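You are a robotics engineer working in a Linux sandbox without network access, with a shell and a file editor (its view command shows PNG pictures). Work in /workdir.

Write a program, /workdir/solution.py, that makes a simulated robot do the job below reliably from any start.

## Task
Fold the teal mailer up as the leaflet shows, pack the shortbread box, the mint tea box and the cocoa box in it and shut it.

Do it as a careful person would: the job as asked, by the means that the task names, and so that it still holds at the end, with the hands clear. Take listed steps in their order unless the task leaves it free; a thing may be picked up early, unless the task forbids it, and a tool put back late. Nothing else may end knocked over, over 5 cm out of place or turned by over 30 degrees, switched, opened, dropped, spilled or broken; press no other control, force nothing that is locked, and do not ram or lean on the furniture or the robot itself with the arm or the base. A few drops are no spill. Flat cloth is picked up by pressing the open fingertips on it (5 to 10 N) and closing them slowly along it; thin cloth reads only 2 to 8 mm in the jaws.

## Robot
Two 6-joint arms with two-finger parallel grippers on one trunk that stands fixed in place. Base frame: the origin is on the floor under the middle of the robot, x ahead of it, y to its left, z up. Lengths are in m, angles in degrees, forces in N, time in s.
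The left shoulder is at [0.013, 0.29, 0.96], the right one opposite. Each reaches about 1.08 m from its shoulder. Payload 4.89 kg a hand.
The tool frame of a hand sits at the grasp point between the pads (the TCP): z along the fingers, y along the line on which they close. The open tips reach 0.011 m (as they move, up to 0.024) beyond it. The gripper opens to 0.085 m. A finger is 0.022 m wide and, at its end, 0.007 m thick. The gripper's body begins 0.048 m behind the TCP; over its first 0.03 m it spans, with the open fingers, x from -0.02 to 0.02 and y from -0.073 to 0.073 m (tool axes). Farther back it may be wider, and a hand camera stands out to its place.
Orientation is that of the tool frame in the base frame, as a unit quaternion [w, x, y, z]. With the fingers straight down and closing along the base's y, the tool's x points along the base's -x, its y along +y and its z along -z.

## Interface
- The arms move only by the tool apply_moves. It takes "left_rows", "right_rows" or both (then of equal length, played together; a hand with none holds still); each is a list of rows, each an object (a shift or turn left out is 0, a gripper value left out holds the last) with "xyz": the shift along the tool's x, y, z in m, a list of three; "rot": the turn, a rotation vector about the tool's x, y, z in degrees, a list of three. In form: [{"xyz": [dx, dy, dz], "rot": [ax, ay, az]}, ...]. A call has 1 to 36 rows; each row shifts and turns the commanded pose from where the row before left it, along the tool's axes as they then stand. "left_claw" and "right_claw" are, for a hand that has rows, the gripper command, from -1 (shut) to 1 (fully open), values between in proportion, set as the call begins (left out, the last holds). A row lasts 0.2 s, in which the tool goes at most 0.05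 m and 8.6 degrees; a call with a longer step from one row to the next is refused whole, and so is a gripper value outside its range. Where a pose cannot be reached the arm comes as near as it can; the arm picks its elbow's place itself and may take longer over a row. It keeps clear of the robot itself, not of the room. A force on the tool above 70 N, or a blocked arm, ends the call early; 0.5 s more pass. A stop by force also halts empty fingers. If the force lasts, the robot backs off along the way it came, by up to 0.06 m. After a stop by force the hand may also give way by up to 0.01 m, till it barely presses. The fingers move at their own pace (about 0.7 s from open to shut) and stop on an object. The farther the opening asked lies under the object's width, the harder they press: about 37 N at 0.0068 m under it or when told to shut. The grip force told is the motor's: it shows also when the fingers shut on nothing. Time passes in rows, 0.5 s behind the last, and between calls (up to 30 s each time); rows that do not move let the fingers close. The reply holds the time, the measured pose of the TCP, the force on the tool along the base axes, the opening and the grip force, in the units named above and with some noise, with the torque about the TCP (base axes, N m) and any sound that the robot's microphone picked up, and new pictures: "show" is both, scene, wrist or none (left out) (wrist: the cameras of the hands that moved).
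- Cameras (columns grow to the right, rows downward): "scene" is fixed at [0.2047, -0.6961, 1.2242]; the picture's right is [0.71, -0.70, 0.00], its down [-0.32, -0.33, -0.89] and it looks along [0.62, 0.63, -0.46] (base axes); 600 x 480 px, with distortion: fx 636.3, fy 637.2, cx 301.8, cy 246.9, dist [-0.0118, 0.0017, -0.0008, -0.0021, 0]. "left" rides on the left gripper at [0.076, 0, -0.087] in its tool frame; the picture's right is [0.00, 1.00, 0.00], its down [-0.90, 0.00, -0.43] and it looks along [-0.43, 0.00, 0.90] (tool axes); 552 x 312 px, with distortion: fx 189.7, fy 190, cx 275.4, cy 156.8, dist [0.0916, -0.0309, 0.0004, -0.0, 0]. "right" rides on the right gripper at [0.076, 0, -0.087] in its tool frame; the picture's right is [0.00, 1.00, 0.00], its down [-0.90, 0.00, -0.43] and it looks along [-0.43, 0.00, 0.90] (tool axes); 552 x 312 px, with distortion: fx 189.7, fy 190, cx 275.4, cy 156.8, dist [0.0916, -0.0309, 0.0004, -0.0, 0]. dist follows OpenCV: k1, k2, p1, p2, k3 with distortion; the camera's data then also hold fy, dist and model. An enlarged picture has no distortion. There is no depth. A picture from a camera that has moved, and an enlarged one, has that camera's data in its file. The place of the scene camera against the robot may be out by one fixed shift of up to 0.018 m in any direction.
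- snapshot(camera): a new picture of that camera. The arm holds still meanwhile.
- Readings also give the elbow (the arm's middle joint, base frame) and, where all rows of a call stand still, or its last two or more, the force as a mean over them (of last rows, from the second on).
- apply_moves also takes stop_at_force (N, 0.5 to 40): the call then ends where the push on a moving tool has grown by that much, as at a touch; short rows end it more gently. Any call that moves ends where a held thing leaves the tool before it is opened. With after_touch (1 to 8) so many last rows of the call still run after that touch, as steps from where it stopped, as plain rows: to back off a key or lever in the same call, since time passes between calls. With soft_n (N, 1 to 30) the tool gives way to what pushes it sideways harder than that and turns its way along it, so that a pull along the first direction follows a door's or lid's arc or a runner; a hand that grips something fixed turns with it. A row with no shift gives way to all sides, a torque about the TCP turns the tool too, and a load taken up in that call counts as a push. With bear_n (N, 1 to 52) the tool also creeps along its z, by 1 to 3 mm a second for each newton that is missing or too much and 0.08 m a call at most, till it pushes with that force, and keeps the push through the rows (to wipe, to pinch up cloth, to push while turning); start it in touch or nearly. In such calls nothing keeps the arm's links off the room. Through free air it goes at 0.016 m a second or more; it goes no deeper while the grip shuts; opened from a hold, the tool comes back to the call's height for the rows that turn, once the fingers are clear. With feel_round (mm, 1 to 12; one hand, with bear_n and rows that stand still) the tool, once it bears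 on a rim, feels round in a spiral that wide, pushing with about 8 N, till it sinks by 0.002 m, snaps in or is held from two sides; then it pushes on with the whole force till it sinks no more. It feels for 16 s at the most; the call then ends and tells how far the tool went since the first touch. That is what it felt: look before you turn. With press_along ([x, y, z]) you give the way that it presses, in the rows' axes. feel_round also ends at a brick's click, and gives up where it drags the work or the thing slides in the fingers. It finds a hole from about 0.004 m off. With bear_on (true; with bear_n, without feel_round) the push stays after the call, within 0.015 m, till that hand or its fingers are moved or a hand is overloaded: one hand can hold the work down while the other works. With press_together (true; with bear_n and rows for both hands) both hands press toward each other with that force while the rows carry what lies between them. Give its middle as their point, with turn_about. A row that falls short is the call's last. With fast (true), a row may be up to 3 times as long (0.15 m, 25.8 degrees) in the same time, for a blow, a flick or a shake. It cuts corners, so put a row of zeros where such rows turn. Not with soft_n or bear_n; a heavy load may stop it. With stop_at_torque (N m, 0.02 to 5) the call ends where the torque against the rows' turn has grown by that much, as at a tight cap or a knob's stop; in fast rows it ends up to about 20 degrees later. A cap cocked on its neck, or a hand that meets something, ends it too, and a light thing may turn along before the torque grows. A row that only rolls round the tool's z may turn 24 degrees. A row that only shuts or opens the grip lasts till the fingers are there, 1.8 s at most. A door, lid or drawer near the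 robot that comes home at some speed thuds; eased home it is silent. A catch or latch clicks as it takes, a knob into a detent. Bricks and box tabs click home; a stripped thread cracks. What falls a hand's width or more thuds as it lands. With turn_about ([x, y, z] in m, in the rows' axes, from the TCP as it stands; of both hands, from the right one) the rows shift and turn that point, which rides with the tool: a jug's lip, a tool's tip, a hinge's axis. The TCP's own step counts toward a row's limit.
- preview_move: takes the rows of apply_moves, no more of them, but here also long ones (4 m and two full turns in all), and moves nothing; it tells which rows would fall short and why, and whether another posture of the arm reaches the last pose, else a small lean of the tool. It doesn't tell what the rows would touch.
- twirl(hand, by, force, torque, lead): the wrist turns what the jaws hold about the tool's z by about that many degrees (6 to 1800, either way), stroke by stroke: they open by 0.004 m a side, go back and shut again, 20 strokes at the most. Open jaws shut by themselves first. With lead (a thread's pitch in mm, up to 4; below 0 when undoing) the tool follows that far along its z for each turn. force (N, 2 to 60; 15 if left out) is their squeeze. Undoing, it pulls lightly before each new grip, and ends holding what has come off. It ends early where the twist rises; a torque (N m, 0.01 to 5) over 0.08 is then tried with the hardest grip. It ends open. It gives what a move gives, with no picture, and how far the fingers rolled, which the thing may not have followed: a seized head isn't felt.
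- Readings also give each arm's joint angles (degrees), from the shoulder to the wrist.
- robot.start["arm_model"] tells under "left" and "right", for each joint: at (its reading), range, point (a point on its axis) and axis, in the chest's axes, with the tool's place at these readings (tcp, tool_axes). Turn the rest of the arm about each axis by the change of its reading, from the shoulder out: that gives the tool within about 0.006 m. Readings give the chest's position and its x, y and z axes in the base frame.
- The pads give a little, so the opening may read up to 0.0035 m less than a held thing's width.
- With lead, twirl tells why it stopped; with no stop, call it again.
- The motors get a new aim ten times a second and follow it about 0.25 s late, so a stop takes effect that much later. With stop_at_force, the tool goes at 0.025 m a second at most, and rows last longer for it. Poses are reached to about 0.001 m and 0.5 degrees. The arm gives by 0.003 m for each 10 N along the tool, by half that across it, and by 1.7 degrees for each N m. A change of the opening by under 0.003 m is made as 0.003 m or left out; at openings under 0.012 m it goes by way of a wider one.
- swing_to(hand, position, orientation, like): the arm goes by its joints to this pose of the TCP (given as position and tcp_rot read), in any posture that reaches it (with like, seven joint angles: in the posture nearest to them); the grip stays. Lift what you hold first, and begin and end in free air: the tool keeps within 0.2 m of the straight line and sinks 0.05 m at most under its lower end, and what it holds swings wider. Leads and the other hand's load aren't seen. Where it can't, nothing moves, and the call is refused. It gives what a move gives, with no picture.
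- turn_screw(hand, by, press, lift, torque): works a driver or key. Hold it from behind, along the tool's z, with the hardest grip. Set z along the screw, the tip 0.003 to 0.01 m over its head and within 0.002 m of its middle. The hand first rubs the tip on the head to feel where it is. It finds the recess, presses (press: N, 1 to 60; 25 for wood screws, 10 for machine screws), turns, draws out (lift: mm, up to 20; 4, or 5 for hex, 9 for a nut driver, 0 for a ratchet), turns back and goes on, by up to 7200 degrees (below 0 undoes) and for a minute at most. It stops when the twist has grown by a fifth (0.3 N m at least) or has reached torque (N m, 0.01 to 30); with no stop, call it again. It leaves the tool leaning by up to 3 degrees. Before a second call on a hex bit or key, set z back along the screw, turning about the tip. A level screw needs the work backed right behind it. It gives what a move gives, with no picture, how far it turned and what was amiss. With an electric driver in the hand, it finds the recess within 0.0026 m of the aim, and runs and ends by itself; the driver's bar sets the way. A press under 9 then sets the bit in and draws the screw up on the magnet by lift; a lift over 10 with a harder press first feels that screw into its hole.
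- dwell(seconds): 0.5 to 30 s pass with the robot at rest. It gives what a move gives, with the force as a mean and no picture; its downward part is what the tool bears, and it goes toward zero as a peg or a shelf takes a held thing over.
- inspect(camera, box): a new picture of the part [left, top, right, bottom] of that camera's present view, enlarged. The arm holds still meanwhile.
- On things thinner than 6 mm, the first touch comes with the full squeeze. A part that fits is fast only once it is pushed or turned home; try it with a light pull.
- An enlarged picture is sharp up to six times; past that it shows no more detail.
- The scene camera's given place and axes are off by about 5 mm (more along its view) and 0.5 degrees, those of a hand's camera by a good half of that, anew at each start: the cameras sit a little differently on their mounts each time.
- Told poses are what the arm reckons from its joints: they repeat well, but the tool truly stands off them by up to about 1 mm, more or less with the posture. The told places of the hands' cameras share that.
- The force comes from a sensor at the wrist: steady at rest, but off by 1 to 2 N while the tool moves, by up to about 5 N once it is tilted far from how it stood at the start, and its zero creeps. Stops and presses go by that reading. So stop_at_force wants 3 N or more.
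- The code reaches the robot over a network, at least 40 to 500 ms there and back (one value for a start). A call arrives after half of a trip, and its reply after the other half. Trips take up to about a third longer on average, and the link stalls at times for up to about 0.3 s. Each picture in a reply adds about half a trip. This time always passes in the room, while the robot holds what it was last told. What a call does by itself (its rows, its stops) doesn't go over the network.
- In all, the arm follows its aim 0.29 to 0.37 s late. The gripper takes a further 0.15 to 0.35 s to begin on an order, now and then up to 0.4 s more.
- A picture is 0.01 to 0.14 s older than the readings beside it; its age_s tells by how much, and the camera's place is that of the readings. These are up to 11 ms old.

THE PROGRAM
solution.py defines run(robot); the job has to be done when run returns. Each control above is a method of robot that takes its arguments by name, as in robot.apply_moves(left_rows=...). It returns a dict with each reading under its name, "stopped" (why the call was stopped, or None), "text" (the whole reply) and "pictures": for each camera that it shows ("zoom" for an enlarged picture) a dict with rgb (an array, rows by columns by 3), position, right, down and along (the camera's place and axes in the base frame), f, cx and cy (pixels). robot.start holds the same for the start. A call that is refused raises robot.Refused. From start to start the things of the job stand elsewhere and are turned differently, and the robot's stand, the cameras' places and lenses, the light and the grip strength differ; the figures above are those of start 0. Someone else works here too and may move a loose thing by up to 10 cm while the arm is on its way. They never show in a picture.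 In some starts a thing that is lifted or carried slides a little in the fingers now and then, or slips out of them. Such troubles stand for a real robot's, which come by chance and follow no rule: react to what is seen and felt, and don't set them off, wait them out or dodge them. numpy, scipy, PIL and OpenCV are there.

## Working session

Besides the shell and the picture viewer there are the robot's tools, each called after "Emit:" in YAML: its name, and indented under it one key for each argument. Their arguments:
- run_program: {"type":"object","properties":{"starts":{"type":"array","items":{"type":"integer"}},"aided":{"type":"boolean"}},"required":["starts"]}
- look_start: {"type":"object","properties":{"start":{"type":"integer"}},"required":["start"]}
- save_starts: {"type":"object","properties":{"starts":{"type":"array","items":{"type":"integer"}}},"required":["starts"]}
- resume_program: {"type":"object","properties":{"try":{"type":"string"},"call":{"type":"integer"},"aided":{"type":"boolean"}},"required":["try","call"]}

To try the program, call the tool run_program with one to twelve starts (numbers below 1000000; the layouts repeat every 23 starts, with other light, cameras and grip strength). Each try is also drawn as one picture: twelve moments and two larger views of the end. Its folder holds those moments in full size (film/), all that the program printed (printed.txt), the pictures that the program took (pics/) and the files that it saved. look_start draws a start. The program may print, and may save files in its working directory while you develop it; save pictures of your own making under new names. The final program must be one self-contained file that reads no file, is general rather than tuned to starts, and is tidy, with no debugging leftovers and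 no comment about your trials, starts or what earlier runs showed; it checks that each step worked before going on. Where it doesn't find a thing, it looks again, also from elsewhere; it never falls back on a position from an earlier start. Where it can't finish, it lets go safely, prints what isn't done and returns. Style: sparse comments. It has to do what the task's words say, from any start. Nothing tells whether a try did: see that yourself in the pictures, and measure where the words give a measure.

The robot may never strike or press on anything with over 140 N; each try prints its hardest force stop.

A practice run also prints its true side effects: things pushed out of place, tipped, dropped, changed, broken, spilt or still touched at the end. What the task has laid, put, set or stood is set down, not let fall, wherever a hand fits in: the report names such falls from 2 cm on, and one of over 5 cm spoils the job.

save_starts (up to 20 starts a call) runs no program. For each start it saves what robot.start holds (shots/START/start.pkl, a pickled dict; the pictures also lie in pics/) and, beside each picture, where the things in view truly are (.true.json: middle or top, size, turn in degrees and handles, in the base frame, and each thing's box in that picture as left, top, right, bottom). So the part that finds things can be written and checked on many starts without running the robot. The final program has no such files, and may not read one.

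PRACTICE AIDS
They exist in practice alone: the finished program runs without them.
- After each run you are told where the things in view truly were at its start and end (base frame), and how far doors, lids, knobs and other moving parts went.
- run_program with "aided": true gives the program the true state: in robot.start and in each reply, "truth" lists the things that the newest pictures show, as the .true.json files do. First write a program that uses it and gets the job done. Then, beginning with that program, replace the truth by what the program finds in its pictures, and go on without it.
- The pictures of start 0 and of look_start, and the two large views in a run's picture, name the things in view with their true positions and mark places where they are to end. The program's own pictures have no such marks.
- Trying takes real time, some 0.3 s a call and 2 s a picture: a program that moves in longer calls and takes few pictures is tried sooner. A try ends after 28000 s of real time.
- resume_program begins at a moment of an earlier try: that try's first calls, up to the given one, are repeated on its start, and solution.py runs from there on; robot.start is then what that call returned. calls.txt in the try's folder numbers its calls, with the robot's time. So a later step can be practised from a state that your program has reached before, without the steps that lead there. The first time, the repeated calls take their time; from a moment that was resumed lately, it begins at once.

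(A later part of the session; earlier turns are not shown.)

```bash
cd /workdir && wc -l dev/*.py && cat mk.sh && cat dev/core.py dev/shape.py
```

```text
    1 dev/cal.py
  210 dev/core.py
   98 dev/dbg.py
  101 dev/eyes.py
  176 dev/fold.py
  127 dev/job.py
  275 dev/port.py
  228 dev/see.py
  102 dev/shape.py
   93 dev/shut.py
   11 dev/t1.py
    8 dev/t2.py
   15 dev/t3.py
    5 dev/t4.py
   33 dev/t5.py
   22 dev/t6.py
    7 dev/t7.py
 1512 total
#!/bin/bash
cd /workdir; for f in "$@"; do cat dev/$f.py; done > solution.py; python3 -c "import ast;ast.parse(open('solution.py').read())"
"""Folds the teal mailer at the table's edge, packs the three boxes and shuts it.

Lengths are in mm, angles in degrees. The mailer's frame has X to the right, Y toward the lid and Z up.
A side is +1 (right) or -1 (left); moves are written for the right side and mirrored.
"""
from itertools import product

import cv2
import numpy as np
from scipy.optimize import least_squares
from scipy.spatial.distance import cdist
from scipy.spatial.transform import Rotation

RIGHT, LEFT = 1, -1
NAME = {RIGHT: 'right', LEFT: 'left'}
X, Y, Z = np.eye(3)
SHUT, OPEN = 0.0, 85.0


class Failed(Exception):
    pass


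# ---------------------------------------------------------------- geometry

def sin(a):
    return np.sin(np.radians(a))


def cos(a):
    return np.cos(np.radians(a))


def wrap(a, period=360):
    return (a + period / 2) % period - period / 2


def turn(axis, angle):
    return Rotation.from_rotvec(np.asarray(axis, float) * np.radians(angle)).as_matrix()


def pose(p, R=np.eye(3)):
    T = np.eye(4)
    T[:3, :3], T[:3, 3] = R, p
    return T


def flat_pose(x, y, yaw, z=0.0):
    return pose((x, y, z), turn(Z, yaw))


def yaw_of(T):
    return np.degrees(np.arctan2(T[1, 0], T[0, 0]))


def apply(T, points):
    return np.asarray(points, float) @ T[:3, :3].T + T[:3, 3]


def shifted(T, dx=0.0, dy=0.0, dz=0.0):
    return pose(T[:3, 3] + (dx, dy, dz), T[:3, :3])


def withdrawn(T, by):
    return T @ pose((0, 0, -by))


def blend(A, B, t):
    spin = Rotation.from_matrix(A[:3, :3].T @ B[:3, :3]).as_rotvec()
    return pose(A[:3, 3] + (B[:3, 3] - A[:3, 3]) * t, A[:3, :3] @ Rotation.from_rotvec(spin * t).as_matrix())


def apart(A, B):
    return np.linalg.norm(A[:3, 3] - B[:3, 3]), np.degrees(Rotation.from_matrix(A[:3, :3].T @ B[:3, :3]).magnitude())


def tip_reach(width):
    return np.interp(width, [0, 22, 45, 66, 85], [24, 23.5, 21.5, 17, 11])


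def hand(point, tilt=0.0, heading=90.0, camera=-90.0, width=SHUT, corner=(0, 0)):
    """Tool pose with the fingertips (or a corner of them, in tool x and y) at point.

    The fingers point down with the camera toward the azimuth `camera`, then tilt to point toward `heading`.
    """
    R = turn((sin(heading), -cos(heading), 0), tilt) @ turn(Z, camera) @ np.diag([1.0, -1, -1])
    return pose(np.asarray(point, float) - R @ (*corner, tip_reach(width)), R)


def mirrored(T, side):
    return np.diag([side, 1.0, 1, 1]) @ T @ np.diag([1.0, side, 1, 1])


# ---------------------------------------------------------------- arms

JOINT_LOW = np.array([-170, -95, 12, -64, 8, -172])
JOINT_HIGH = np.array([170, 110, 160, 270, 170, 172])


def solve_arm(side, T):
    """Joint angles and the points from shoulder to wrist, or None where the pose is out of reach."""
    flip = np.diag([1.0, side, 1])
    R, shoulder = flip @ T[:3, :3] @ flip, np.array([60.0, -420, 960])
    wrist = flip @ T[:3, 3] - 242 * R[:, 2] - shoulder
    q1 = np.degrees(np.arctan2(wrist[1], wrist[0]) - np.arcsin(min(1, 134 / np.hypot(*wrist[:2]))))
    A = turn(Z, q1)
    along, wrist = A.T @ R[:, 2], A.T @ wrist
    q5 = np.degrees(np.arccos(np.clip(along[1], -1, 1)))
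    pitch = np.degrees(np.arctan2(-along[0], -along[2]))
    fore = wrist - 100 * np.array([cos(pitch), 0, -sin(pitch)])
    bend = (fore[0] ** 2 + fore[2] ** 2 - 425 ** 2 - 392 ** 2) / (2 * 425 * 392)
    if abs(bend) > 1:
        return None
    q3 = np.degrees(np.arccos(bend))
    q2 = np.degrees(np.arctan2(fore[0], fore[2]) - np.arctan2(392 * sin(q3), 425 + 392 * cos(q3)))
    across = (A @ turn(Y, pitch) @ turn(-X, q5)).T @ R[:, 0]
    q = np.array([q1, q2, q3, (q2 + q3 - pitch + 76) % 360 - 76, q5, np.degrees(np.arctan2(across[2], -across[0]))])
    if (q < JOINT_LOW).any() or (q > JOINT_HIGH).any():
        return None
    points = np.array([(425 * sin(q2), 7, 425 * cos(q2)), (fore[0], 7, fore[2]), fore, wrist])
    return q, (points @ A.T + shoulder) @ flip


def arm_gap(right, left):
    """Least distance between the middle lines of the two arms, from the elbows to the fingertips."""
    chains = [np.vstack([solve_arm(side, T)[1], T[:3, 3]]) for side, T in ((RIGHT, right), (LEFT, left))]
    return cdist(*(np.linspace(chain[:-1], chain[1:], 10).reshape(-1, 3) for chain in chains)).min()


def between(A, B, step=45.0):
    count = max(1, int(np.ceil(max(np.divide(apart(A, B), (step, 8.2))))))
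    return [blend(A, B, (k + 1) / count) for k in range(count)]


class Arms:
    def __init__(self, robot):
        self.robot = robot
        self.reply = robot.start
        self.aim = {side: self.measured(side) for side in NAME}
        self.y_range = (-np.inf, np.inf)

    def read(self, side, what):
        return np.asarray(self.reply[f'{NAME[side]}_{what}'], float)

    def measured(self, side):
        return pose(self.read(side, 'position') * 1000, Rotation.from_quat(np.roll(self.read(side, 'tcp_rot'), -1)).as_matrix())

    def width(self, side):
        return float(self.read(side, 'grip_width')) * 1000

    def force(self, side):
        return self.read(side, 'ft_force')

    def holds(self, side):
        return self.read(side, 'grasp_force') > 3

    def reaches(self, side, poses):
        low, high = self.y_range
        return all(arm is not None and low < arm[1][:, 1].min() and arm[1][:, 1].max() < high for arm in (solve_arm(side, T) for T in poses))

    def plan(self, paths, step, rest):
        track = {side: [self.aim[side]] for side in paths}
        for i in range(max(map(len, paths.values()))):
            legs = {side: (track[side][-1], path[min(i, len(path) - 1)]) for side, path in paths.items()}
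            count = max(1, *(int(np.ceil(max(np.divide(apart(*leg), (step, 8.2))) - 1e-6)) for leg in legs.values()))
            for side, leg in legs.items():
                track[side] += [blend(*leg, (k + 1) / count) for k in range(count)]
        return {side: poses + poses[-1:] * rest for side, poses in track.items()}

    def move(self, paths, widths=None, step=45.0, rest=0, **options):
        """Plays the paths (lists of poses by side) together; returns True where a call was stopped."""
        track = self.plan(paths, step, rest)
        for side, poses in track.items():
            if not self.reaches(side, poses[1:]):
                raise Failed(f'the {NAME[side]} hand cannot reach {poses[-1][:3, 3].round()}')
        total = len(next(iter(track.values()))) - 1
        for first in range(0, total, 36):
            last, call = min(first + 36, total), dict(options)
            for side, poses in track.items():
                steps = [np.linalg.inv(poses[i]) @ poses[i + 1] for i in range(first, last)]
                call[NAME[side] + '_rows'] = [{'xyz': (D[:3, 3] / 1000).tolist(),
                                               'rot': Rotation.from_matrix(D[:3, :3]).as_rotvec(degrees=True).tolist()} for D in steps]
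                if widths and side in widths and first == 0:
                    call[NAME[side] + '_claw'] = float(np.clip(widths[side] / 42.5 - 1, -1, 1))
            self.reply = self.robot.apply_moves(**call)
            stopped = bool(self.reply['stopped']) or 'out of reach' in self.reply['text']
            for side in track:
                adrift = apart(track[side][last], self.measured(side))[0] > 2 and np.linalg.norm(self.force(side)) < 6
                self.aim[side] = self.measured(side) if stopped or adrift or 'bear_n' in options else track[side][last]
            if stopped:
                return True
        return False

    def go(self, paths, widths=None, **options):
        if self.move(paths, widths, **options) and 'held thing' in (self.reply['stopped'] or ''):
            self.move({side: path[-1:] for side, path in paths.items()}, **options)
        elif self.reply['stopped'] or 'out of reach' in self.reply['text']:
            raise Failed(self.reply['stopped'] or next(line for line in self.reply['text'].splitlines() if 'out of reach' in line))

    def grip(self, side, width):
        self.move({side: [self.aim[side]]}, {side: width}, rest=2)

    def bear(self, side, force):
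        """Presses straight down and keeps pressing while the other hand works."""
        down = self.aim[side][:3, :3].T @ -Z
        self.move({side: [self.aim[side]]}, rest=4, bear_n=force, bear_on=True, press_along=down.tolist())

    def dwell(self, seconds):
        self.reply = self.robot.dwell(seconds=seconds)



# ---------------------------------------------------------------- shapes

TABLE_Z, CARD = 740.0, 3.0
WALL_Y, SIDE_X, TOP_X, EAR_X, WING_X = 58.9, 93.2, 152.2, 89.8, 82.0
LID_Z, LID_LENGTH, RIM_Z = 60.5, 114.3, 62.0
FRONT, BACK = -1, 1
BOXES = {'shortbread': (80, 45, 30), 'mint tea': (75, 45, 36), 'cocoa': (60, 42, 34)}


def rectangle(left, right, near, far):
    return [(left, near), (right, near), (right, far), (left, far)]


def outline(corners, spacing=5.0):
    corners = np.c_[corners, np.zeros(len(corners))]
    return np.vstack([a + np.outer((np.arange(count) + 0.5) / count, b - a) for a, b in zip(corners, np.roll(corners, -1, 0))
                      for count in [int(np.linalg.norm(b - a) / spacing) + 1]])


def blank_panels():
    """Parent, a point on the crease, crease axis and corners of each panel of the flat blank."""
    flap = [(77.5, 232.2), (77.5, 263), (75.8, 271.4), (71, 278.5), (63.9, 283.3), (55.5, 285)]
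    ear = [(90, 61.5), (142, 61.5), (145, 65), (145, 100), (120, 113.5), (90, 116)]
    wing = [(82, 226.5), (132, 208), (132, 169), (123, 153), (115, 141), (108, 134), (97, 125.5), (90, 123), (82, 121.5)]
    panels = {'floor': (None, (0, 0), X, rectangle(-SIDE_X, SIDE_X, -WALL_Y, WALL_Y)),
              'front': ('floor', (0, -WALL_Y), -X, rectangle(-90, 90, -117.3, -WALL_Y)),
              'back': ('floor', (0, WALL_Y), X, rectangle(-90, 90, WALL_Y, 117.9)),
              'lid': ('back', (0, 117.9), X, rectangle(-82.5, 82.5, 117.9, 232.2)),
              'flap': ('lid', (0, 232.2), X, flap + [(-x, y) for x, y in flap[::-1]])}
    for side in NAME:
        for name, parent, crease, corners in (
                (('ear', side, FRONT), 'front', EAR_X, np.multiply(ear, (1, -1))), (('ear', side, BACK), 'back', EAR_X, ear),
                (('wing', side), 'lid', WING_X, wing),
                (('outer', side), 'floor', SIDE_X, rectangle(SIDE_X, TOP_X, -60.3, 60.3)),
                (('top', side), ('outer', side), TOP_X, rectangle(TOP_X, 159.1, -56, 56)),
                (('inner', side), ('top', side), 159.1, [(159.1, -56), (217, -53), (217, 53), (159.1, 56)])):
            panels[name] = (parent, (side * crease, 0), -side * Y, np.multiply(corners, (side, 1)))
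    return panels


PANELS = blank_panels()
OUTLINES = {name: outline(panel[3]) for name, panel in PANELS.items()}
BLANK = np.vstack(list(OUTLINES.values()))


class Shape:
    """Flat faces on the table, of which the first so many show clearly. The values are x, y, yaw and any crease angles."""
    half_thickness, clear, level = 0.0, None, 0.0

    @property
    def frame(self):
        return flat_pose(*self.values[:3], TABLE_Z + self.level)

    def faces(self, eye):
        """Outline of each face in the base frame, on the side that is turned to the eye."""
        return [apply(T, points) + T[:3, 2] * self.half_thickness * np.sign(T[:3, 2] @ (eye - T[:3, 3])) for T, points in self.placed()]


class Mailer(Shape):
    colour, half_thickness = 'teal', CARD / 2

    def __init__(self, x, y, yaw):
        self.values, self.creases = np.array([x, y, yaw], float), []

    def angle(self, name):
        return self.values[3 + self.creases.index(name)] if name in self.creases else 0.0

    def expect(self, name, angle):
        if name not in self.creases:
            self.creases.append(name)
            self.values = np.append(self.values, 0.0)
        self.values[3 + self.creases.index(name)] = angle

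    def placed(self):
        poses = {None: shifted(self.frame, dz=CARD / 2)}
        for name, (parent, crease, axis, _) in PANELS.items():
            poses[name] = poses[parent]
            if name in self.creases:
                R, point = turn(axis, self.angle(name)), np.array([*crease, 0])
                poses[name] = poses[parent] @ pose(point - R @ point, R)
        return [(poses[name], OUTLINES[name]) for name in PANELS]


class Box(Shape):
    clear = 1

    def __init__(self, name, size, x, y, yaw=0.0):
        self.colour, self.size, self.values = name, np.array(size, float), np.array([x, y, yaw], float)
        self.sides = []
        for axis in range(3):
            R = np.roll(np.eye(3), axis, 0)
            a, b, c = R.T @ self.size / 2
            self.sides += [(pose(R[:, 2] * c * end + Z * size[2] / 2, R), outline(rectangle(-a, a, -b, b), 3)) for end in (1, -1)]

    def placed(self):
        frame = self.frame
        return [(frame @ T, points) for T, points in self.sides]

    def footprint(self):
        return apply(*self.placed()[0])[:, :2]
```

```bash
cd /workdir && cat dev/fold.py dev/shut.py dev/job.py
```

```text
# ---------------------------------------------------------------- folding



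def arc(start, end, step=12):
    return np.linspace(start, end, int(np.ceil(abs(end - start) / step)) + 1)


class Folder:
    def __init__(self, arms, eyes):
        self.arms, self.eyes = arms, eyes

    def placed(self, side, path):
        return [self.eyes.mailer.frame @ mirrored(T, side) for T in path]

    def go(self, side, path, width=None, **options):
        self.arms.go({side: self.placed(side, path)}, None if width is None else {side: width}, **options)

    def both(self, right, left, widths=None, **options):
        self.arms.go({RIGHT: self.placed(RIGHT, right), LEFT: self.placed(LEFT, left)}, widths, **options)

    def hold(self, side, T, width, force=30, via=()):
        self.go(side, [*(via or [shifted(T, dz=70)]), shifted(T, dz=6)], width)
        self.go(side, [shifted(T, dz=-2)], step=4)
        self.arms.bear(side, force)

    def back_wall(self, over=169):
        """Pressing the overhanging front down tips the lid up, so that a finger fits under it and swings the wall over."""
        def holder(y, z, tilt=60):
            return hand((0, y, z), tilt, 90, width=OPEN, corner=(11, 0))

        def lifter(angle, x=62.0, radius=190.0):
            heading, tilt = np.interp(angle, [20, 80], [178, 225]), np.interp(angle, [15, 110], [60, 45])
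            return hand((x, WALL_Y + radius * cos(angle), 1.5 + radius * sin(angle)), tilt, heading, camera=heading + np.interp(angle, [40, 80], [90, 0]))

        self.both([shifted(lifter(4, 130), dz=70), lifter(4, 130)], [holder(-85, 70, 35), holder(-85, 8, 35)], {RIGHT: SHUT, LEFT: OPEN})
        self.go(LEFT, [holder(-85, -11, 35)], step=5)
        self.note('seesaw')
        self.go(RIGHT, [lifter(4)], step=20)
        self.go(LEFT, [holder(-85, 14, 35), holder(-45, 22, 45), holder(-18, 22), holder(-18, 1)], step=10)
        self.arms.bear(LEFT, 35)
        self.note('held')
        self.go(RIGHT, [lifter(a) for a in arc(4, 30)], step=15)
        self.note('back 30')
        self.go(RIGHT, [lifter(a) for a in arc(30, 92)], step=15)
        self.note('back up')
        self.go(RIGHT, [lifter(90, 10, 48)] + [lifter(a, 10, 48) for a in arc(90, over - 7)], step=10)
        self.arms.dwell(4)
        self.note('back over')
        away = shifted(lifter(90, 10, 48), dy=45, dz=10)
        self.go(RIGHT, [lifter(a, 10, 48) for a in arc(over - 7, 90)] + [away], step=15)
        self.both([shifted(away, dx=210, dy=15, dz=30), shifted(lifter(20, 240, 105), dy=-120, dz=120), STANDBY], [holder(-30, 40), holder(-40, 80, 30)])
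        self.note('back')

    def front_wall(self, over=173):
        def pusher(angle):
            radius, corner = np.interp(angle, [135, 170], [46, 41]), np.interp(angle, [100, 135], [-11, 11])
            return hand((60, -WALL_Y - radius * cos(angle), 1.5 + radius * sin(angle)), 38, 98, corner=(corner, 0))

        self.hold(LEFT, hand((30, 10, CARD), 12, 90, width=OPEN, corner=(11, 0)), OPEN, 48)
        start = pusher(-28)
        self.go(RIGHT, [shifted(start, dy=-35, dz=110), shifted(start, dy=-35), start], SHUT)
        self.go(RIGHT, [pusher(a) for a in arc(-28, over - 4)], step=8)
        self.arms.dwell(4)
        self.note('front over')
        self.go(RIGHT, [pusher(a) for a in arc(over - 4, 66)] + [shifted(pusher(66), dy=-30, dz=70), STANDBY], step=20)
        self.note('front')

    def ear(self, side, end, over=168):
        """Swings the front (end -1) or back (end +1) ear in, pushing low so that its wall stays up."""
        def pusher(angle):
            along, behind = np.array([cos(angle), -end * sin(angle)]), np.array([sin(angle), end * cos(angle)])
            point = (EAR_X, end * (WALL_Y + 0.5)) + 40 * along + 11 * behind
            heading = 180 + end * np.interp(angle, [60, 150], [0, -15])
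            return hand((*point, 11.5), 50, heading, camera=heading + 90)

        start = shifted(pusher(0), dx=-8, dy=end * 48, dz=3)
        self.go(side, [shifted(start, dx=70, dz=90), shifted(start, dx=70, dz=15), start], SHUT)
        self.go(side, [pusher(a) for a in arc(0, over)], step=8)
        self.arms.dwell(1.5)
        self.note('ear over')
        self.go(side, [pusher(a) for a in arc(over, 80)] + [shifted(pusher(80), dx=70, dz=80)], step=20)
        self.note('ear')

    def straighten(self, side, end):
        """Folding the ears leans their wall outward; a push from outside stands it up again."""
        def pusher(x, out):
            return hand((x, end * (WALL_Y + 12 + out), 30), 50, 180, camera=270)

        self.go(side, [shifted(pusher(150, 35), dz=70), pusher(150, 35), pusher(62, 30)], SHUT)
        self.go(side, [pusher(62, -1.5)], step=6, rest=3)
        self.note('straight')
        self.go(side, [pusher(62, 30), pusher(150, 35), shifted(pusher(150, 35), dz=70)])

    def lift(self, side, hinge, radius, top):
        """Lifts a side flap about the crease at X = hinge, where it overhangs the table."""
        def lifter(angle):
            return hand((hinge + radius * cos(angle) + 8 * sin(angle), -48, 1.5 + radius * sin(angle) - 8 * cos(angle)), 40, np.interp(angle, [70, 130], [110, 130]), corner=(-11, 0))

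        start = shifted(lifter(0), dz=-14)
        self.go(side, [shifted(start, dy=-30, dz=110), shifted(start, dy=-30), start], SHUT)
        self.go(side, [lifter(a) for a in arc(0, top)], step=5)
        self.arms.dwell(2)
        self.note('lift over')
        self.go(side, [lifter(a) for a in arc(top, 15)] + [shifted(lifter(15), dy=-28), shifted(lifter(15), dx=20, dy=-28, dz=100)], step=20)
        self.note('lift')

    def crease_top(self, side):
        T = hand((-116, 0, CARD), 28, 180, camera=0, corner=(11, 0))
        self.hold(-side, T, SHUT, 45, via=[shifted(T, dx=-25, dz=90), shifted(T, dx=-25, dz=8)])
        self.lift(side, TOP_X, 24, 132)
        self.let_go(-side)

    def crease_wall(self, side):
        self.hold_floor(-side, 40)
        self.lift(side, SIDE_X, 45, 70)

    def roll_side(self, side):
        """The outer finger stands the wall up, the inner one curls the flap over it, and the jaws press the tabs home."""
        def jaws(x, z, tilt, width=50.0):
            return hand((x, 0, z), tilt, 180, width=width, corner=(0, -width / 2))

        start = jaws(205, 14, 50)
        self.go(side, [shifted(start, dx=20, dz=110), start], 50)
        self.note('under')
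        self.go(side, [jaws(165, 22, 50), jaws(130, 38, 50), jaws(95, 48, 50)], step=8)
        self.note('up')
        self.go(side, [jaws(95, 48, tilt) for tilt in arc(50, 0)], step=5)
        self.note('topped')
        for width, z in ((46, 33), (35, 28), (35, 11), (24, 11)):
            self.go(side, [jaws(95, z, 0, width)], width, step=3)
        self.note('low')
        for width in (14, 10.5):
            self.go(side, [jaws(95, 11, 0, width)], width, step=3, rest=4)
            self.note('closing')
        self.go(side, [jaws(95, 11, 0, 11)], SHUT, step=3, rest=4)
        self.note('squeezed')
        if not 6 < self.arms.width(side) < 15:
            raise Failed(f'the {NAME[side]} wall did not roll over')
        self.go(side, [jaws(95, 12, 8, 12), jaws(95, -1, 8, 12)], step=2)
        self.note('down')
        self.go(side, [jaws(95, 2, 0, 11)], step=2)
        self.arms.bear(side, 20)
        self.note('held')

    def seat(self, side):
        self.hold(side, hand((89.7, -20, 62)), SHUT, 35)
        self.note('seated')

    def push_back(self, side, by=45):
        """Slides the finished tray wholly onto the table."""
        T = hand((0, -72, 22), 25, 90, width=OPEN, corner=(-11, 0))
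        self.go(side, [shifted(T, dy=-15, dz=100), T], OPEN)
        self.go(side, [shifted(T, dy=by + 12)], step=6)
        self.go(side, [shifted(T, dy=by - 5), shifted(T, dx=60, dy=-10, dz=110), STANDBY])
        self.eyes.mailer.values[:2] = apply(self.eyes.mailer.frame, (0, by, 0))[:2]

    def hold_floor(self, side, force=30):
        self.hold(side, hand((25, 0, CARD), 25, 180, camera=0, width=20, corner=(11, 0)), 20, force)

    def back_off(self):
        """Frees both hands from wherever they are."""
        for side in NAME:
            if self.arms.holds(side) and self.arms.width(side) > 4:
                self.arms.grip(side, min(self.arms.width(side) + 20, OPEN))
            for T in (withdrawn(self.arms.aim[side], 60), shifted(self.arms.aim[side], dz=60)):
                if self.arms.reaches(side, between(self.arms.aim[side], T) + [shifted(T, dz=50)]):
                    self.arms.move({side: [T, shifted(T, dz=50)]}, step=15)
                    break

    def let_go(self, side, width=None):
        if width:
            self.arms.grip(side, width)
        self.arms.go({side: [shifted(self.arms.aim[side], dz=90), *self.placed(side, [STANDBY])]})


    # ------------------------------------------------------------ lid

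    def wing(self, side, lean, gap=15.0):
        """The front finger swings the wing round from behind; the jaws then press it against the lid."""
        lid = pose((0, WALL_Y, LID_Z), turn(-X, lean))

        def jaws(x, y, width=48.0):
            return lid @ hand((x, y, 50), 68, 180, camera=180, width=width, corner=(0, FRONT * width / 2))

        def pusher(angle):
            return jaws(WING_X + 40 * cos(angle) + 3 * sin(angle), 9 * cos(angle) - 40 * sin(angle))

        start = shifted(pusher(0), dy=20, dz=-6)
        self.go(side, [shifted(start, dx=60, dy=-60, dz=80), shifted(start, dx=50, dz=10), start], 48)
        self.go(side, [pusher(a) for a in arc(0, 90)], step=8)
        self.note('wing 90')
        self.go(side, [jaws(66, -37), jaws(50, -30)], step=8)
        self.note('wing in')
        self.go(side, [jaws(48, 1.5 - gap, gap)], gap, step=4)
        self.arms.dwell(5)
        self.note('wing over')
        self.arms.grip(side, 68)
        self.go(side, [jaws(50, -57, 68)], step=8)
        self.go(side, [jaws(130, -57, 68), shifted(jaws(150, -57, 68), dy=-50, dz=50), STANDBY], step=25)
        self.note('wing')

    def tuck_flap(self, side, lean, back=38, by=100):
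        """The half-open jaws, as a fork, lean the lid back and twist the flap over."""
        def fork(lean, angle=0.0, twist=0.0, width=18.0, offset=7.0):
            hinge = pose((0, WALL_Y, LID_Z), turn(-X, lean)) @ pose((0, 0, LID_LENGTH), turn(X, angle))
            edge = pose((0, 1.5 + offset, 52), turn(X, twist))
            return hinge @ edge @ hand((40, 0, -20), 45, 180, camera=180, width=width, corner=(0, -FRONT * width / 2))

        def pusher(lean):
            return hand((40, WALL_Y + 146 * sin(lean), LID_Z + 146 * cos(lean)), 45, 165, camera=165, width=60, corner=(0, FRONT * 30))

        start = fork(lean, width=60, offset=28)
        self.go(side, [withdrawn(start, 60), start], 60, step=25)
        self.go(side, [pusher(a) for a in arc(lean, back + 8)], step=10)
        self.arms.dwell(2)
        self.note('leaned')
        lean = 22
        self.go(side, [fork(lean, width=60, offset=20)], step=10)
        self.go(side, [fork(lean)], 18, rest=3)
        self.note('flap forked')
        self.go(side, [fork(np.interp(a, [0, 80], [lean, back]), a, np.interp(a, [50, 100], [27, 12]), offset=0) for a in arc(0, by)], step=5)
        self.arms.dwell(1)
        self.note('flap over')
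        self.go(side, [fork(np.interp(a, [55, by], [20, back]), a, offset=np.interp(a, [55, 80], [7, 0])) for a in arc(by, 55)], step=6)
        self.arms.grip(side, 45)
        self.go(side, [withdrawn(fork(20, 55), 60), STANDBY])
        self.note('flap')

    def hold_tray(self, side):
        self.hold(side, hand((30, -28, CARD), 15, 90, width=20, corner=(11, 0)), 20)

    def hold_rim(self, side, force=25):
        self.hold(side, hand((95.5, -15, 62), 20, 180, camera=0, width=20), 20, force)

    def shut(self, side, lean, x=15.0):
        """Swings the lid down until the wings are in, then steers the flap in with one finger on it and one on the lid."""
        def on_lid(opening, along):
            return np.array([x, WALL_Y - along * cos(opening) + 1.5 * sin(opening), LID_Z + along * sin(opening) + 1.5 * cos(opening)])

        def pusher(opening):
            return hand(on_lid(opening, 98), np.interp(opening, [65, 100], [0, 40]), 180, camera=0, width=width, corner=(0, -FRONT * (width / 2 + 7)))

        def straddle(opening, flap, reach=45.0):
            along = LID_LENGTH + 1.5 * np.tan(np.radians(flap / 2)) + reach * cos(flap) - np.sqrt(width ** 2 - (reach * sin(flap)) ** 2)
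            return presser(opening, along, np.degrees(np.arcsin(reach * sin(flap) / width)) - opening)

        def presser(opening, along, tilt):
            return hand(on_lid(opening, along), tilt, 90, camera=0, width=width, corner=(0, FRONT * width / 2))

        width = 64.0
        start = shifted(pusher(90 + lean), dy=18)
        self.go(side, [shifted(start, dx=150, dy=-90, dz=70), shifted(start, dx=110, dz=40), start], width)
        self.go(side, [pusher(a) for a in arc(90 + lean, 60)], step=10)
        self.note('lid 60')
        self.go(side, [pusher(a) for a in arc(60, 42)], step=10)
        self.note('lid 42')
        self.go(side, [pusher(a) for a in arc(42, 68)] + [shifted(pusher(68), dy=10, dz=45), withdrawn(straddle(62, 56), 30)], step=15)
        self.note('lid off')
        self.go(side, [straddle(62, 56), straddle(52, 56), straddle(44, 60), straddle(37, 75), straddle(33, 90), straddle(32, 100), straddle(32, 110)], step=5)
        self.note('wedged')
        self.go(side, [straddle(28, 110), straddle(24, 109, 42)], step=3)
        self.note('entered')
        self.go(side, [presser(18, 62, 6), presser(9, 64, -1), presser(0, 64, -8)], step=4)
        self.note('down')
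        self.arms.dwell(5)
        self.go(side, [presser(20, 64, -8), shifted(presser(20, 64, -8), dz=40)], step=5)
        self.note('released')


# ---------------------------------------------------------------- the job

class Job:
    def __init__(self, robot):
        self.arms = Arms(robot)
        self.eyes = Eyes(self.arms)
        self.folder, self.porter = Folder(self.arms, self.eyes), Porter(self.arms, self.eyes)

    def angle(self, crease):
        return self.eyes.mailer.angle(crease)

    def lean(self):
        return 90 - self.angle('back') - self.angle('lid')

    def make(self, what, action, goals, also=None):
        """Repeats the action until the creases are seen at their goals, given as (angle, tolerance)."""
        for _ in range(2):
            try:
                action()
            except Failed as problem:
                self.eyes.note('PROBLEM', what, problem)
                self.folder.back_off()
            for crease, angle in {**(also or {}), **{crease: goal[0] for crease, goal in goals.items()}}.items():
                self.eyes.mailer.expect(crease, angle)
            self.eyes.locate(goals)
            if all(abs(self.angle(crease) - angle) <= tolerance for crease, (angle, tolerance) in goals.items()):
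                return
            self.eyes.note('MISSED', what)
        raise Failed(f'{what} did not stay folded')

    def walls(self):
        fold = self.folder

        def front():
            fold.front_wall()
            fold.let_go(LEFT)

        fold.both([STANDBY], [STANDBY])
        self.make('the back wall', fold.back_wall, {'back': (89, 12)}, {'lid': -10, **{('ear', side, BACK): -37 for side in NAME}})
        self.make('the front wall', front, {'front': (91, 12)}, {('ear', side, FRONT): -40 for side in NAME})

    def ears(self, side):
        fold = self.folder

        def action():
            fold.hold_floor(-side)
            for end in (FRONT, BACK):
                if self.angle(('ear', side, end)) < 78:
                    fold.ear(side, end)
            if side == LEFT:
                fold.straighten(side, BACK)
                fold.straighten(side, FRONT)
            fold.go(side, [STANDBY])
            fold.let_go(-side)

        self.make(f'the {NAME[side]} ears', action, {('ear', side, end): (94, 16) for end in (FRONT, BACK)},
                  {'front': 88, 'back': 88} if side == LEFT else {'front': self.angle('front') - 6, 'back': self.angle('back') - 8})

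    def side_wall(self, side):
        fold = self.folder

        def roll():
            if self.angle(('outer', side)) < 25:
                fold.crease_wall(side)
            else:
                fold.hold_floor(-side, 40)
            fold.roll_side(side)
            fold.let_go(side, 30)
            fold.seat(side)
            fold.let_go(side)
            fold.let_go(-side, 30)

        self.make(f'the top of the {NAME[side]} wall', lambda: fold.crease_top(side), {('top', side): (65, 20)})
        self.make(f'the {NAME[side]} wall', roll, {('outer', side): (90, 8), ('top', side): (95, 25)},
                  {('inner', side): 85, 'front': 89, 'back': 88, **{('ear', side, end): 90 for end in (FRONT, BACK)}})

    def lid_flaps(self):
        fold = self.folder

        def held(side, step):
            fold.hold_tray(-side)
            step(side, self.lean())
            fold.let_go(-side)

        fold.push_back(RIGHT)
        self.eyes.locate()
        self.make('the tuck flap', lambda: held(RIGHT, fold.tuck_flap), {'flap': (47, 18)}, {'lid': -20})
        for side in NAME:
            self.make(f'the {NAME[side]} wing', lambda: held(side, fold.wing), {('wing', side): (96, 12)})

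    def pack(self):
        packed, middle = [], 0.0
        for name, slot in (('shortbread', RIGHT), ('mint tea', LEFT), ('cocoa', 0)):
            self.porter.pack(name, slot, middle)
            views = self.eyes.locate()
            packed.append(self.eyes.boxes[name])
            self.eyes.note('packed', name, [round(shown(box, views), 2) for box in packed])
            if min(shown(box, views) for box in packed) < 0.2:
                raise Failed('a box does not stand in its place in the mailer')
            if len(packed) == 2 and min(fit(box, views, reaches=(4, 3, 2)) for box in packed) > 0.5:
                middle = np.clip(apply(np.linalg.inv(self.eyes.mailer.frame), [box.frame[:3, 3] for box in packed])[:, 0].mean(), -4, 4)
                self.eyes.note('middle', middle)

    def shut(self):
        fold = self.folder

        def action():
            fold.hold_rim(LEFT)
            fold.shut(RIGHT, self.lean())
            fold.let_go(RIGHT)
            fold.let_go(LEFT)

        self.make('the lid', action, {'lid': (89, 7), 'flap': (91, 15)})

    def do(self):
        self.eyes.survey()
        self.porter.slide_blank()
        self.walls()
        for side in (RIGHT, LEFT):
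            self.ears(side)
        for side in (LEFT, RIGHT):
            self.side_wall(side)
        self.lid_flaps()
        self.pack()
        self.shut()
```

```bash
cd /workdir && cat dev/see.py dev/eyes.py
```

```text
# ---------------------------------------------------------------- seeing

CELL = 4.0
GRID = np.stack(np.meshgrid(np.arange(280, 1320, CELL), np.arange(-780, 620, CELL), indexing='ij'), -1)
OPEN_FINGER = np.array([(0, 165), (270, 165), (215, 80), (135, 48), (92, 14), (56, 14), (56, 60), (70, 112), (60, 122), (0, 122)])
MOUNT_SPREAD = np.array([3, 3, 3, 0.35, 0.35, 0.35])


def cell_of(points):
    return (np.asarray(points)[..., :2] - GRID[0, 0]) / CELL


def lookup(image, uv):
    uv = np.nan_to_num(uv, nan=-9).astype(np.float32)
    return cv2.remap(image.astype(np.float32), uv.reshape(len(uv), -1, 2), None, cv2.INTER_LINEAR).reshape(uv.shape[:-1])


def filled(size, polygons):
    image = np.zeros(size, np.uint8)
    for polygon in polygons:
        polygon = polygon[np.isfinite(polygon).all(1)]
        if len(polygon) > 2:
            cv2.fillPoly(image, [np.round(np.clip(polygon, -5000, 5000) * 16).astype(np.int32)], 1, shift=4)
    return image


class View:
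    """A hand camera's picture. The mount is that camera's offset from its told pose, shared by all its pictures."""

    def __init__(self, picture, mount, width=OPEN):
        self.lens, self.mount = picture, mount
        self.told = pose(np.asarray(picture['position']) * 1000, np.column_stack([picture[axis] for axis in ('right', 'down', 'along')]))
        self.rgb = np.asarray(picture['rgb'], np.float32)
        hue, saturation, value = cv2.split(cv2.cvtColor(self.rgb / 255, cv2.COLOR_RGB2HSV))

        def hues(middle, spread, least=0.28, darkest=0.2):
            return (np.abs(wrap(hue - middle)) < spread) & (saturation > least) & (value > darkest)

        fingers = OPEN_FINGER, OPEN_FINGER - (0.62 * (OPEN - width), 0)
        self.seen = filled(hue.shape, [finger * (side, 1) + (picture['cx'], picture['cy']) for side in NAME for finger in fingers]) == 0
        self.seen[:2] = self.seen[-2:] = self.seen[:, :2] = self.seen[:, -2:] = False
        self.mask = {'teal': hues(175, 32, darkest=0.11), 'wood': hues(36, 17), 'shortbread': hues(0, 13, 0.4),
                     'mint tea': hues(103, 38, 0.3), 'cocoa': hues(295, 42, 0.22, 0.15)}
        self.greenness = self.rgb @ np.float32([-0.57, 1, -0.43]) / 50

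    def camera(self):
        return self.told @ pose(self.mount[:3], turn(self.mount[3:], 1))

    def project(self, points):
        local = apply(np.linalg.inv(self.camera()), points)
        x, y = np.moveaxis(local[..., :2] / np.where(local[..., 2:] > 10, local[..., 2:], np.nan), -1, 0)
        k1, k2, p1, p2, k3 = self.lens.get('dist', np.zeros(5))
        r2 = np.minimum(x * x + y * y, 3.2)
        scale = 1 + k1 * r2 + k2 * r2 ** 2 + k3 * r2 ** 3
        return np.stack([self.lens['cx'] + self.lens['f'] * (x * scale + 2 * p1 * x * y + p2 * (r2 + 2 * x * x)),
                         self.lens['cy'] + self.lens.get('fy', self.lens['f']) * (y * scale + 2 * p2 * x * y + p1 * (r2 + 2 * y * y))], -1)

    def overhead(self, image, height=0.0):
        """The image laid out on the grid, as if everything in it were at that height."""
        return lookup(image * self.seen, self.project(np.dstack([GRID, np.full(GRID.shape[:2], TABLE_Z + height)])))

    def detail(self):
        level = np.log(self.rgb[..., 1] + 20)
        return cv2.GaussianBlur(level, (0, 0), 1) - cv2.GaussianBlur(level, (0, 0), 6)

    def solid(self, colour):
        return self.mask[colour] if colour not in BOXES else ~self.mask['wood'] & ~self.mask['teal']

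    def edges(self, shape, reach):
        """Pairs outline points on the shape's silhouette with the nearby edge: indices, edge points, normals, number tried."""
        drawn = [self.project(face) for face in shape.faces(self.told[:3, 3])]
        uv = np.vstack(drawn[:shape.clear])
        tangent = np.vstack([np.roll(face, -1, 0) - np.roll(face, 1, 0) for face in drawn[:shape.clear]])
        normal = tangent[:, ::-1] * (1, -1) / (np.linalg.norm(tangent, axis=1, keepdims=True) + 1e-9)
        body = filled(self.seen.shape, drawn)
        ahead, behind = (lookup(body, uv + normal * d) for d in (2, -2))
        normal *= np.sign(behind - ahead)[:, None]
        steps = np.arange(-reach - 2, reach + 2.1, 0.5)
        lines = uv[:, None] + normal[:, None] * steps[:, None]
        tried = np.flatnonzero((np.abs(behind - ahead) > 0.9) & (lookup(self.seen, lines).min(1) > 0.9))
        if not len(tried):
            return tried, uv[tried], normal[tried], 0
        solid = lookup(self.solid(shape.colour), lines[tried])
        level = lookup(self.greenness, lines[tried]) if shape.colour == 'teal' else solid
        drop = (level[:, 2:-6] - level[:, 6:-2]) * (solid[:, :-8] > 0.5) * (solid[:, 8:] < 0.5)
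        best = np.argmax(drop / (1 + (steps[4:-4] / reach) ** 2), 1)
        near = best[:, None] + np.arange(8)
        slope = np.maximum(np.take_along_axis(level[:, :-1] - level[:, 1:], near, 1), 0) ** 2
        offset = (slope * (steps[near] + 0.25)).sum(1) / (slope.sum(1) + 1e-9)
        found = drop.max(1) > 0.2
        index = tried[found]
        return index, uv[index] + normal[index] * offset[found, None], normal[index], len(tried)


def search(shape, views, yaws, span):
    """Moves the shape to where its shadows from the cameras cover most of its colour and least of the background."""
    evidence = [view.overhead(np.where(view.mask[shape.colour], 1.0, np.where(view.solid(shape.colour), 0.5, -0.7))) for view in views]
    border, best, start = int(span / CELL), (-np.inf,), shape.values[:3].copy()
    for yaw in yaws:
        shape.values[2], score = start[2] + yaw, 0
        for view, image in zip(views, evidence):
            eye = view.camera()[:3, 3]
            cast = [cell_of(eye + (face - eye) * (eye[2] - TABLE_Z) / np.maximum(eye[2] - face[:, 2:], 20))[:, ::-1] for face in shape.faces(eye)]
            shadow = filled(image.shape, cast) + 2 * filled(image.shape, cast[:shape.clear])
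            left, top, width, height = cv2.boundingRect(shadow)
            if width:
                window = np.pad(image, border)[top:top + height + 2 * border, left:left + width + 2 * border]
                score = score + cv2.matchTemplate(window, shadow[top:top + height, left:left + width].astype(np.float32), cv2.TM_CCORR)
        if np.ndim(score) and score.max() > best[0]:
            best = (score.max(), *((np.array(np.unravel_index(score.argmax(), score.shape)) - border) * CELL), yaw)
    shape.values[:3] = start + (best[1:] or 0)


def fit(shape, views, mounts=(), reaches=(7, 4, 2.5, 2)):
    """Fits the shape, and any camera mounts given, to the edges seen. Returns the share of its outline that matches."""
    count = len(shape.values)
    prior = np.r_[shape.values, np.zeros(6 * len(mounts))]
    spread = np.r_[20, 20, 10, np.full(count - 3, 4.0), np.tile(MOUNT_SPREAD / 3, len(mounts))]

    def errors(values):
        shape.values = values[:count].copy()
        for mount, part in zip(mounts, values[count:].reshape(-1, 6)):
            mount[:] = part
        misses = [((view.project(np.vstack(shape.faces(view.told[:3, 3]))[index]) - points) * normals).sum(1)
                  for view, (index, points, normals, _) in zip(views, pairs)]
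        return np.nan_to_num(np.concatenate(misses))

    values = np.concatenate([shape.values, *mounts])
    for reach in reaches:
        pairs = [view.edges(shape, reach) for view in views]
        for _ in range(3):
            miss = errors(values)
            slopes = np.column_stack([(errors(values + step) - miss) / 0.05 for step in np.eye(len(values)) * 0.05])
            weighted = slopes.T / (1 + (miss / (reach / 3)) ** 2) ** 2
            values = values - np.linalg.solve(weighted @ slopes + np.diag(spread ** -2), weighted @ miss + (values - prior) / spread ** 2)
        miss = errors(values)
    return (np.abs(miss) < 1.2).sum() / max(sum(pair[3] for pair in pairs), 30)


def mismatch(mailer, views):
    """Counts the teal pixels well outside the mailer's silhouette and the background pixels well inside it."""
    total, margin = 0, np.ones((5, 5), np.uint8)
    for view in views:
        body = filled(view.seen.shape, [view.project(face) for face in mailer.faces(view.told[:3, 3])])
        total += np.count_nonzero(view.seen & np.where(view.mask['teal'], cv2.dilate(body, margin) == 0, cv2.erode(body, margin) > 0))
    return total


def try_angles(mailer, views, creases):
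    """Sets each crease to another angle where that explains the pictures clearly better."""
    for crease in 2 * list(creases):
        scores = {mailer.angle(crease): mismatch(mailer, views) - 50}
        for angle in np.arange(-44.0, 125, 8):
            mailer.expect(crease, angle)
            scores.setdefault(angle, mismatch(mailer, views))
        mailer.expect(crease, min(scores, key=scores.get))


def densest(views, colour, height, size):
    """Where most of a colour is seen within a square of that size, or None."""
    window = (int(size / CELL),) * 2
    amount, seen = (cv2.blur(sum(view.overhead(image(view), height) for view in views), window) for image in (lambda v: v.mask[colour], lambda v: 1.0))
    share = amount / np.maximum(seen, 1)
    return GRID[np.unravel_index(share.argmax(), share.shape)] if share.max() > 0.12 else None


def find_blank(views):
    middle = densest(views, 'teal', CARD, 240)
    if middle is None:
        return None
    mailer = Mailer(*middle, 0)
    search(mailer, views, np.arange(-180, 180, 4), 160)
    return mailer


def find_box(name, views, near=None):
    """Tries the box on each of its faces, the usual one first."""
    middle = densest(views, name, 25, 48) if near is None else near
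    if middle is None:
        return None
    length, width, height = BOXES[name]
    best, found = 0.45, None
    for size, handicap in (((length, width, height), 0), ((length, height, width), 0.1), ((width, height, length), 0.1)):
        box = Box(name, size, *middle)
        search(box, views, np.arange(0, 180, 10), 48)
        quality = fit(box, views, reaches=(8, 5, 3, 2)) - handicap
        if quality > best:
            best, found = quality, box
            box.quality = quality
        if best > 0.75:
            break
    return found


def top_of(box):
    return apply(box.frame, np.mgrid[-0.4:0.41:0.025, -0.35:0.36:0.035, 1:2].reshape(3, -1).T * box.size)


def shown(box, views):
    """The share of the box's colour where its top should be, in the best of the views."""
    return max(lookup(view.mask[box.colour], view.project(top_of(box))).mean() for view in views)


def slippage(box, T, before, after):
    """How far the print on a box has slid in the tool's axes since it was gripped at T, or None where it no longer matches."""
    top, shifts = top_of(box), np.mgrid[-6:6.1:0.5, 0:1, -2:14.1:0.5].reshape(3, -1).T
    then = lookup(before.detail(), before.project(top[None]))
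    now = lookup(after.detail(), before.project(top + (shifts @ T[:3, :3].T)[:, None]))
    match = 1 - cdist(now, then, 'correlation')[:, 0]
    slippage.match = match.max()
    return shifts[match.argmax()] if match.max() > 0.55 else None


def find_table_edge(views):
    """Returns the near edge as the line x = slope * y + offset."""
    points = []
    for view in views:
        wood, other = view.overhead(view.mask['wood']), view.overhead(~view.mask['wood'] & ~view.mask['teal'])
        for column in np.flatnonzero(np.abs(GRID[0, :, 1] + 50) < 400):
            row = np.argmax(cv2.blur(wood[:, column], (1, 5), anchor=(0, 0)) > 0.9)
            if row > 8 and other[row - 6:row - 3, column].min() > 0.9 and GRID[row, 0, 0] < view.told[0, 3] + 30:
                points.append((GRID[0, column, 1], GRID[row, 0, 0] + CELL * (2.5 - wood[row - 3:row + 3, column].sum())))
    if len(points) < 40:
        return None
    y, x = np.transpose(points)
    return least_squares(lambda line: np.polyval(line, y) - x, [0, np.median(x)], loss='cauchy').x


MIDDLE_Y = -40.0
TABLE_EDGE_Y = -34.0
HAND_CAMERA = np.array([76.0, 0, -87])


def gaze(eye, target):
    """Tool pose with the hand camera at eye and the target in clear view above the fingers."""
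    dx, dy, dz = np.subtract(target, eye)
    heading = np.degrees(np.arctan2(dy, dx))
    R = hand(eye, np.degrees(np.arctan2(np.hypot(dx, dy), -dz)) - 17, heading, heading + 180)[:3, :3]
    return pose(eye - R @ HAND_CAMERA, R)


STANDBY = hand((230, -90, 170))
WATCH = [gaze((210, -170, 300), (0, 30, 40)), gaze((260, -90, 400), (0, 40, 40))]


class Eyes:
    """Keeps track of the mailer, the boxes and the free table."""

    def __init__(self, arms):
        self.arms = arms
        self.mounts = {side: np.zeros(6) for side in NAME}
        self.mailer, self.boxes = None, {}

    def glance(self, side):
        return View(self.arms.robot.snapshot(camera=NAME[side])['pictures'][NAME[side]], self.mounts[side], self.arms.width(side))

    def look(self, paths):
        self.arms.go(paths, dict.fromkeys(paths, OPEN), rest=2)
        return [self.glance(side) for side in paths]

    def overview(self, sides, attempt=0):
        out = 240 + 45 * attempt
        return [view for x, z in ((610, 320), (780, 280))
                for view in self.look({side: [hand((x, MIDDLE_Y - side * out, TABLE_Z + z), 12, 0, camera=180)] for side in sides})]

    def survey(self):
        """Finds the blank and the table's edge. The blank's known outline also calibrates the two cameras."""
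        for attempt in range(3):
            views = self.overview(NAME, attempt)
            self.mailer = find_blank(views)
            if self.mailer is None:
                continue
            x, y, _ = np.clip(apply(self.mailer.frame, (0, 50, 0)), (730, -160, 0), (770, 60, 0))
            views += self.look({side: [hand((x, y - side * 170, TABLE_Z + 210), camera=-90 * side)] for side in NAME})
            fit(self.mailer, views)
            quality, edge = fit(self.mailer, views, list(self.mounts.values())), find_table_edge(views)
            self.note('survey', quality, edge)
            if quality > 0.85 and edge is not None:
                break
        else:
            raise Failed('the flat mailer or the edge of the table was not found')
        yaw = -90 - np.degrees(np.arctan(edge[0]))
        self.station = flat_pose(np.polyval(edge, MIDDLE_Y), MIDDLE_Y, yaw, TABLE_Z) @ pose((0, -TABLE_EDGE_Y, 0))
        self.map_room(views)
        for name in BOXES:
            self.find(name, views)

    def map_room(self, views):
        """Maps the distance to the leaflet and the table's far and side edges. Walls may stand close, so the arms keep to the table."""
        wood = np.max([view.overhead(view.mask['wood']) for view in views], 0) > 0.7
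        table = GRID[0, wood.sum(0) > 30, 1]
        self.arms.y_range = (table.min() - 100, table.max() + 65)
        blank = filled(wood.shape, [cell_of(face)[:, ::-1] for face in self.mailer.faces(Z)]) > 0
        near = GRID[..., 0] < self.station[0, 3]
        blocked = cv2.morphologyEx((~wood & ~blank & ~near).astype(np.uint8), cv2.MORPH_OPEN, np.ones((15, 15), np.uint8))
        self.room_map = cv2.distanceTransform(1 - blocked, cv2.DIST_L2, 5) * CELL

    def room(self, points):
        return lookup(self.room_map, cell_of(np.atleast_2d(points))[:, ::-1])

    def find(self, name, views=()):
        box = find_box(name, views) if views else None
        for attempt in range(3):
            if box is None:
                box = find_box(name, self.overview(NAME, attempt))
        if box is None:
            raise Failed(f'the {name} box was not found')
        self.boxes[name] = box
        self.note(name)
        return box

    def locate(self, doubtful=()):
        """Measures the mailer's place and crease angles. The doubtful creases may be far from what is expected."""
        expected = self.mailer.values.copy()
        for T in WATCH:
            views = self.look({side: [self.station @ mirrored(T, side)] for side in NAME})
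            for span, turned in ((0, 0), (140, 32)):
                self.mailer.values = expected.copy()
                if span:
                    search(self.mailer, views, np.arange(-turned, turned + 1, 4), span)
                fit(self.mailer, views, reaches=(12, 7, 4))
                try_angles(self.mailer, views, doubtful)
                quality = fit(self.mailer, views)
                self.note('locate', quality)
                if quality > 0.7:
                    return views
        raise Failed('the mailer was not found where and how it should be')
```

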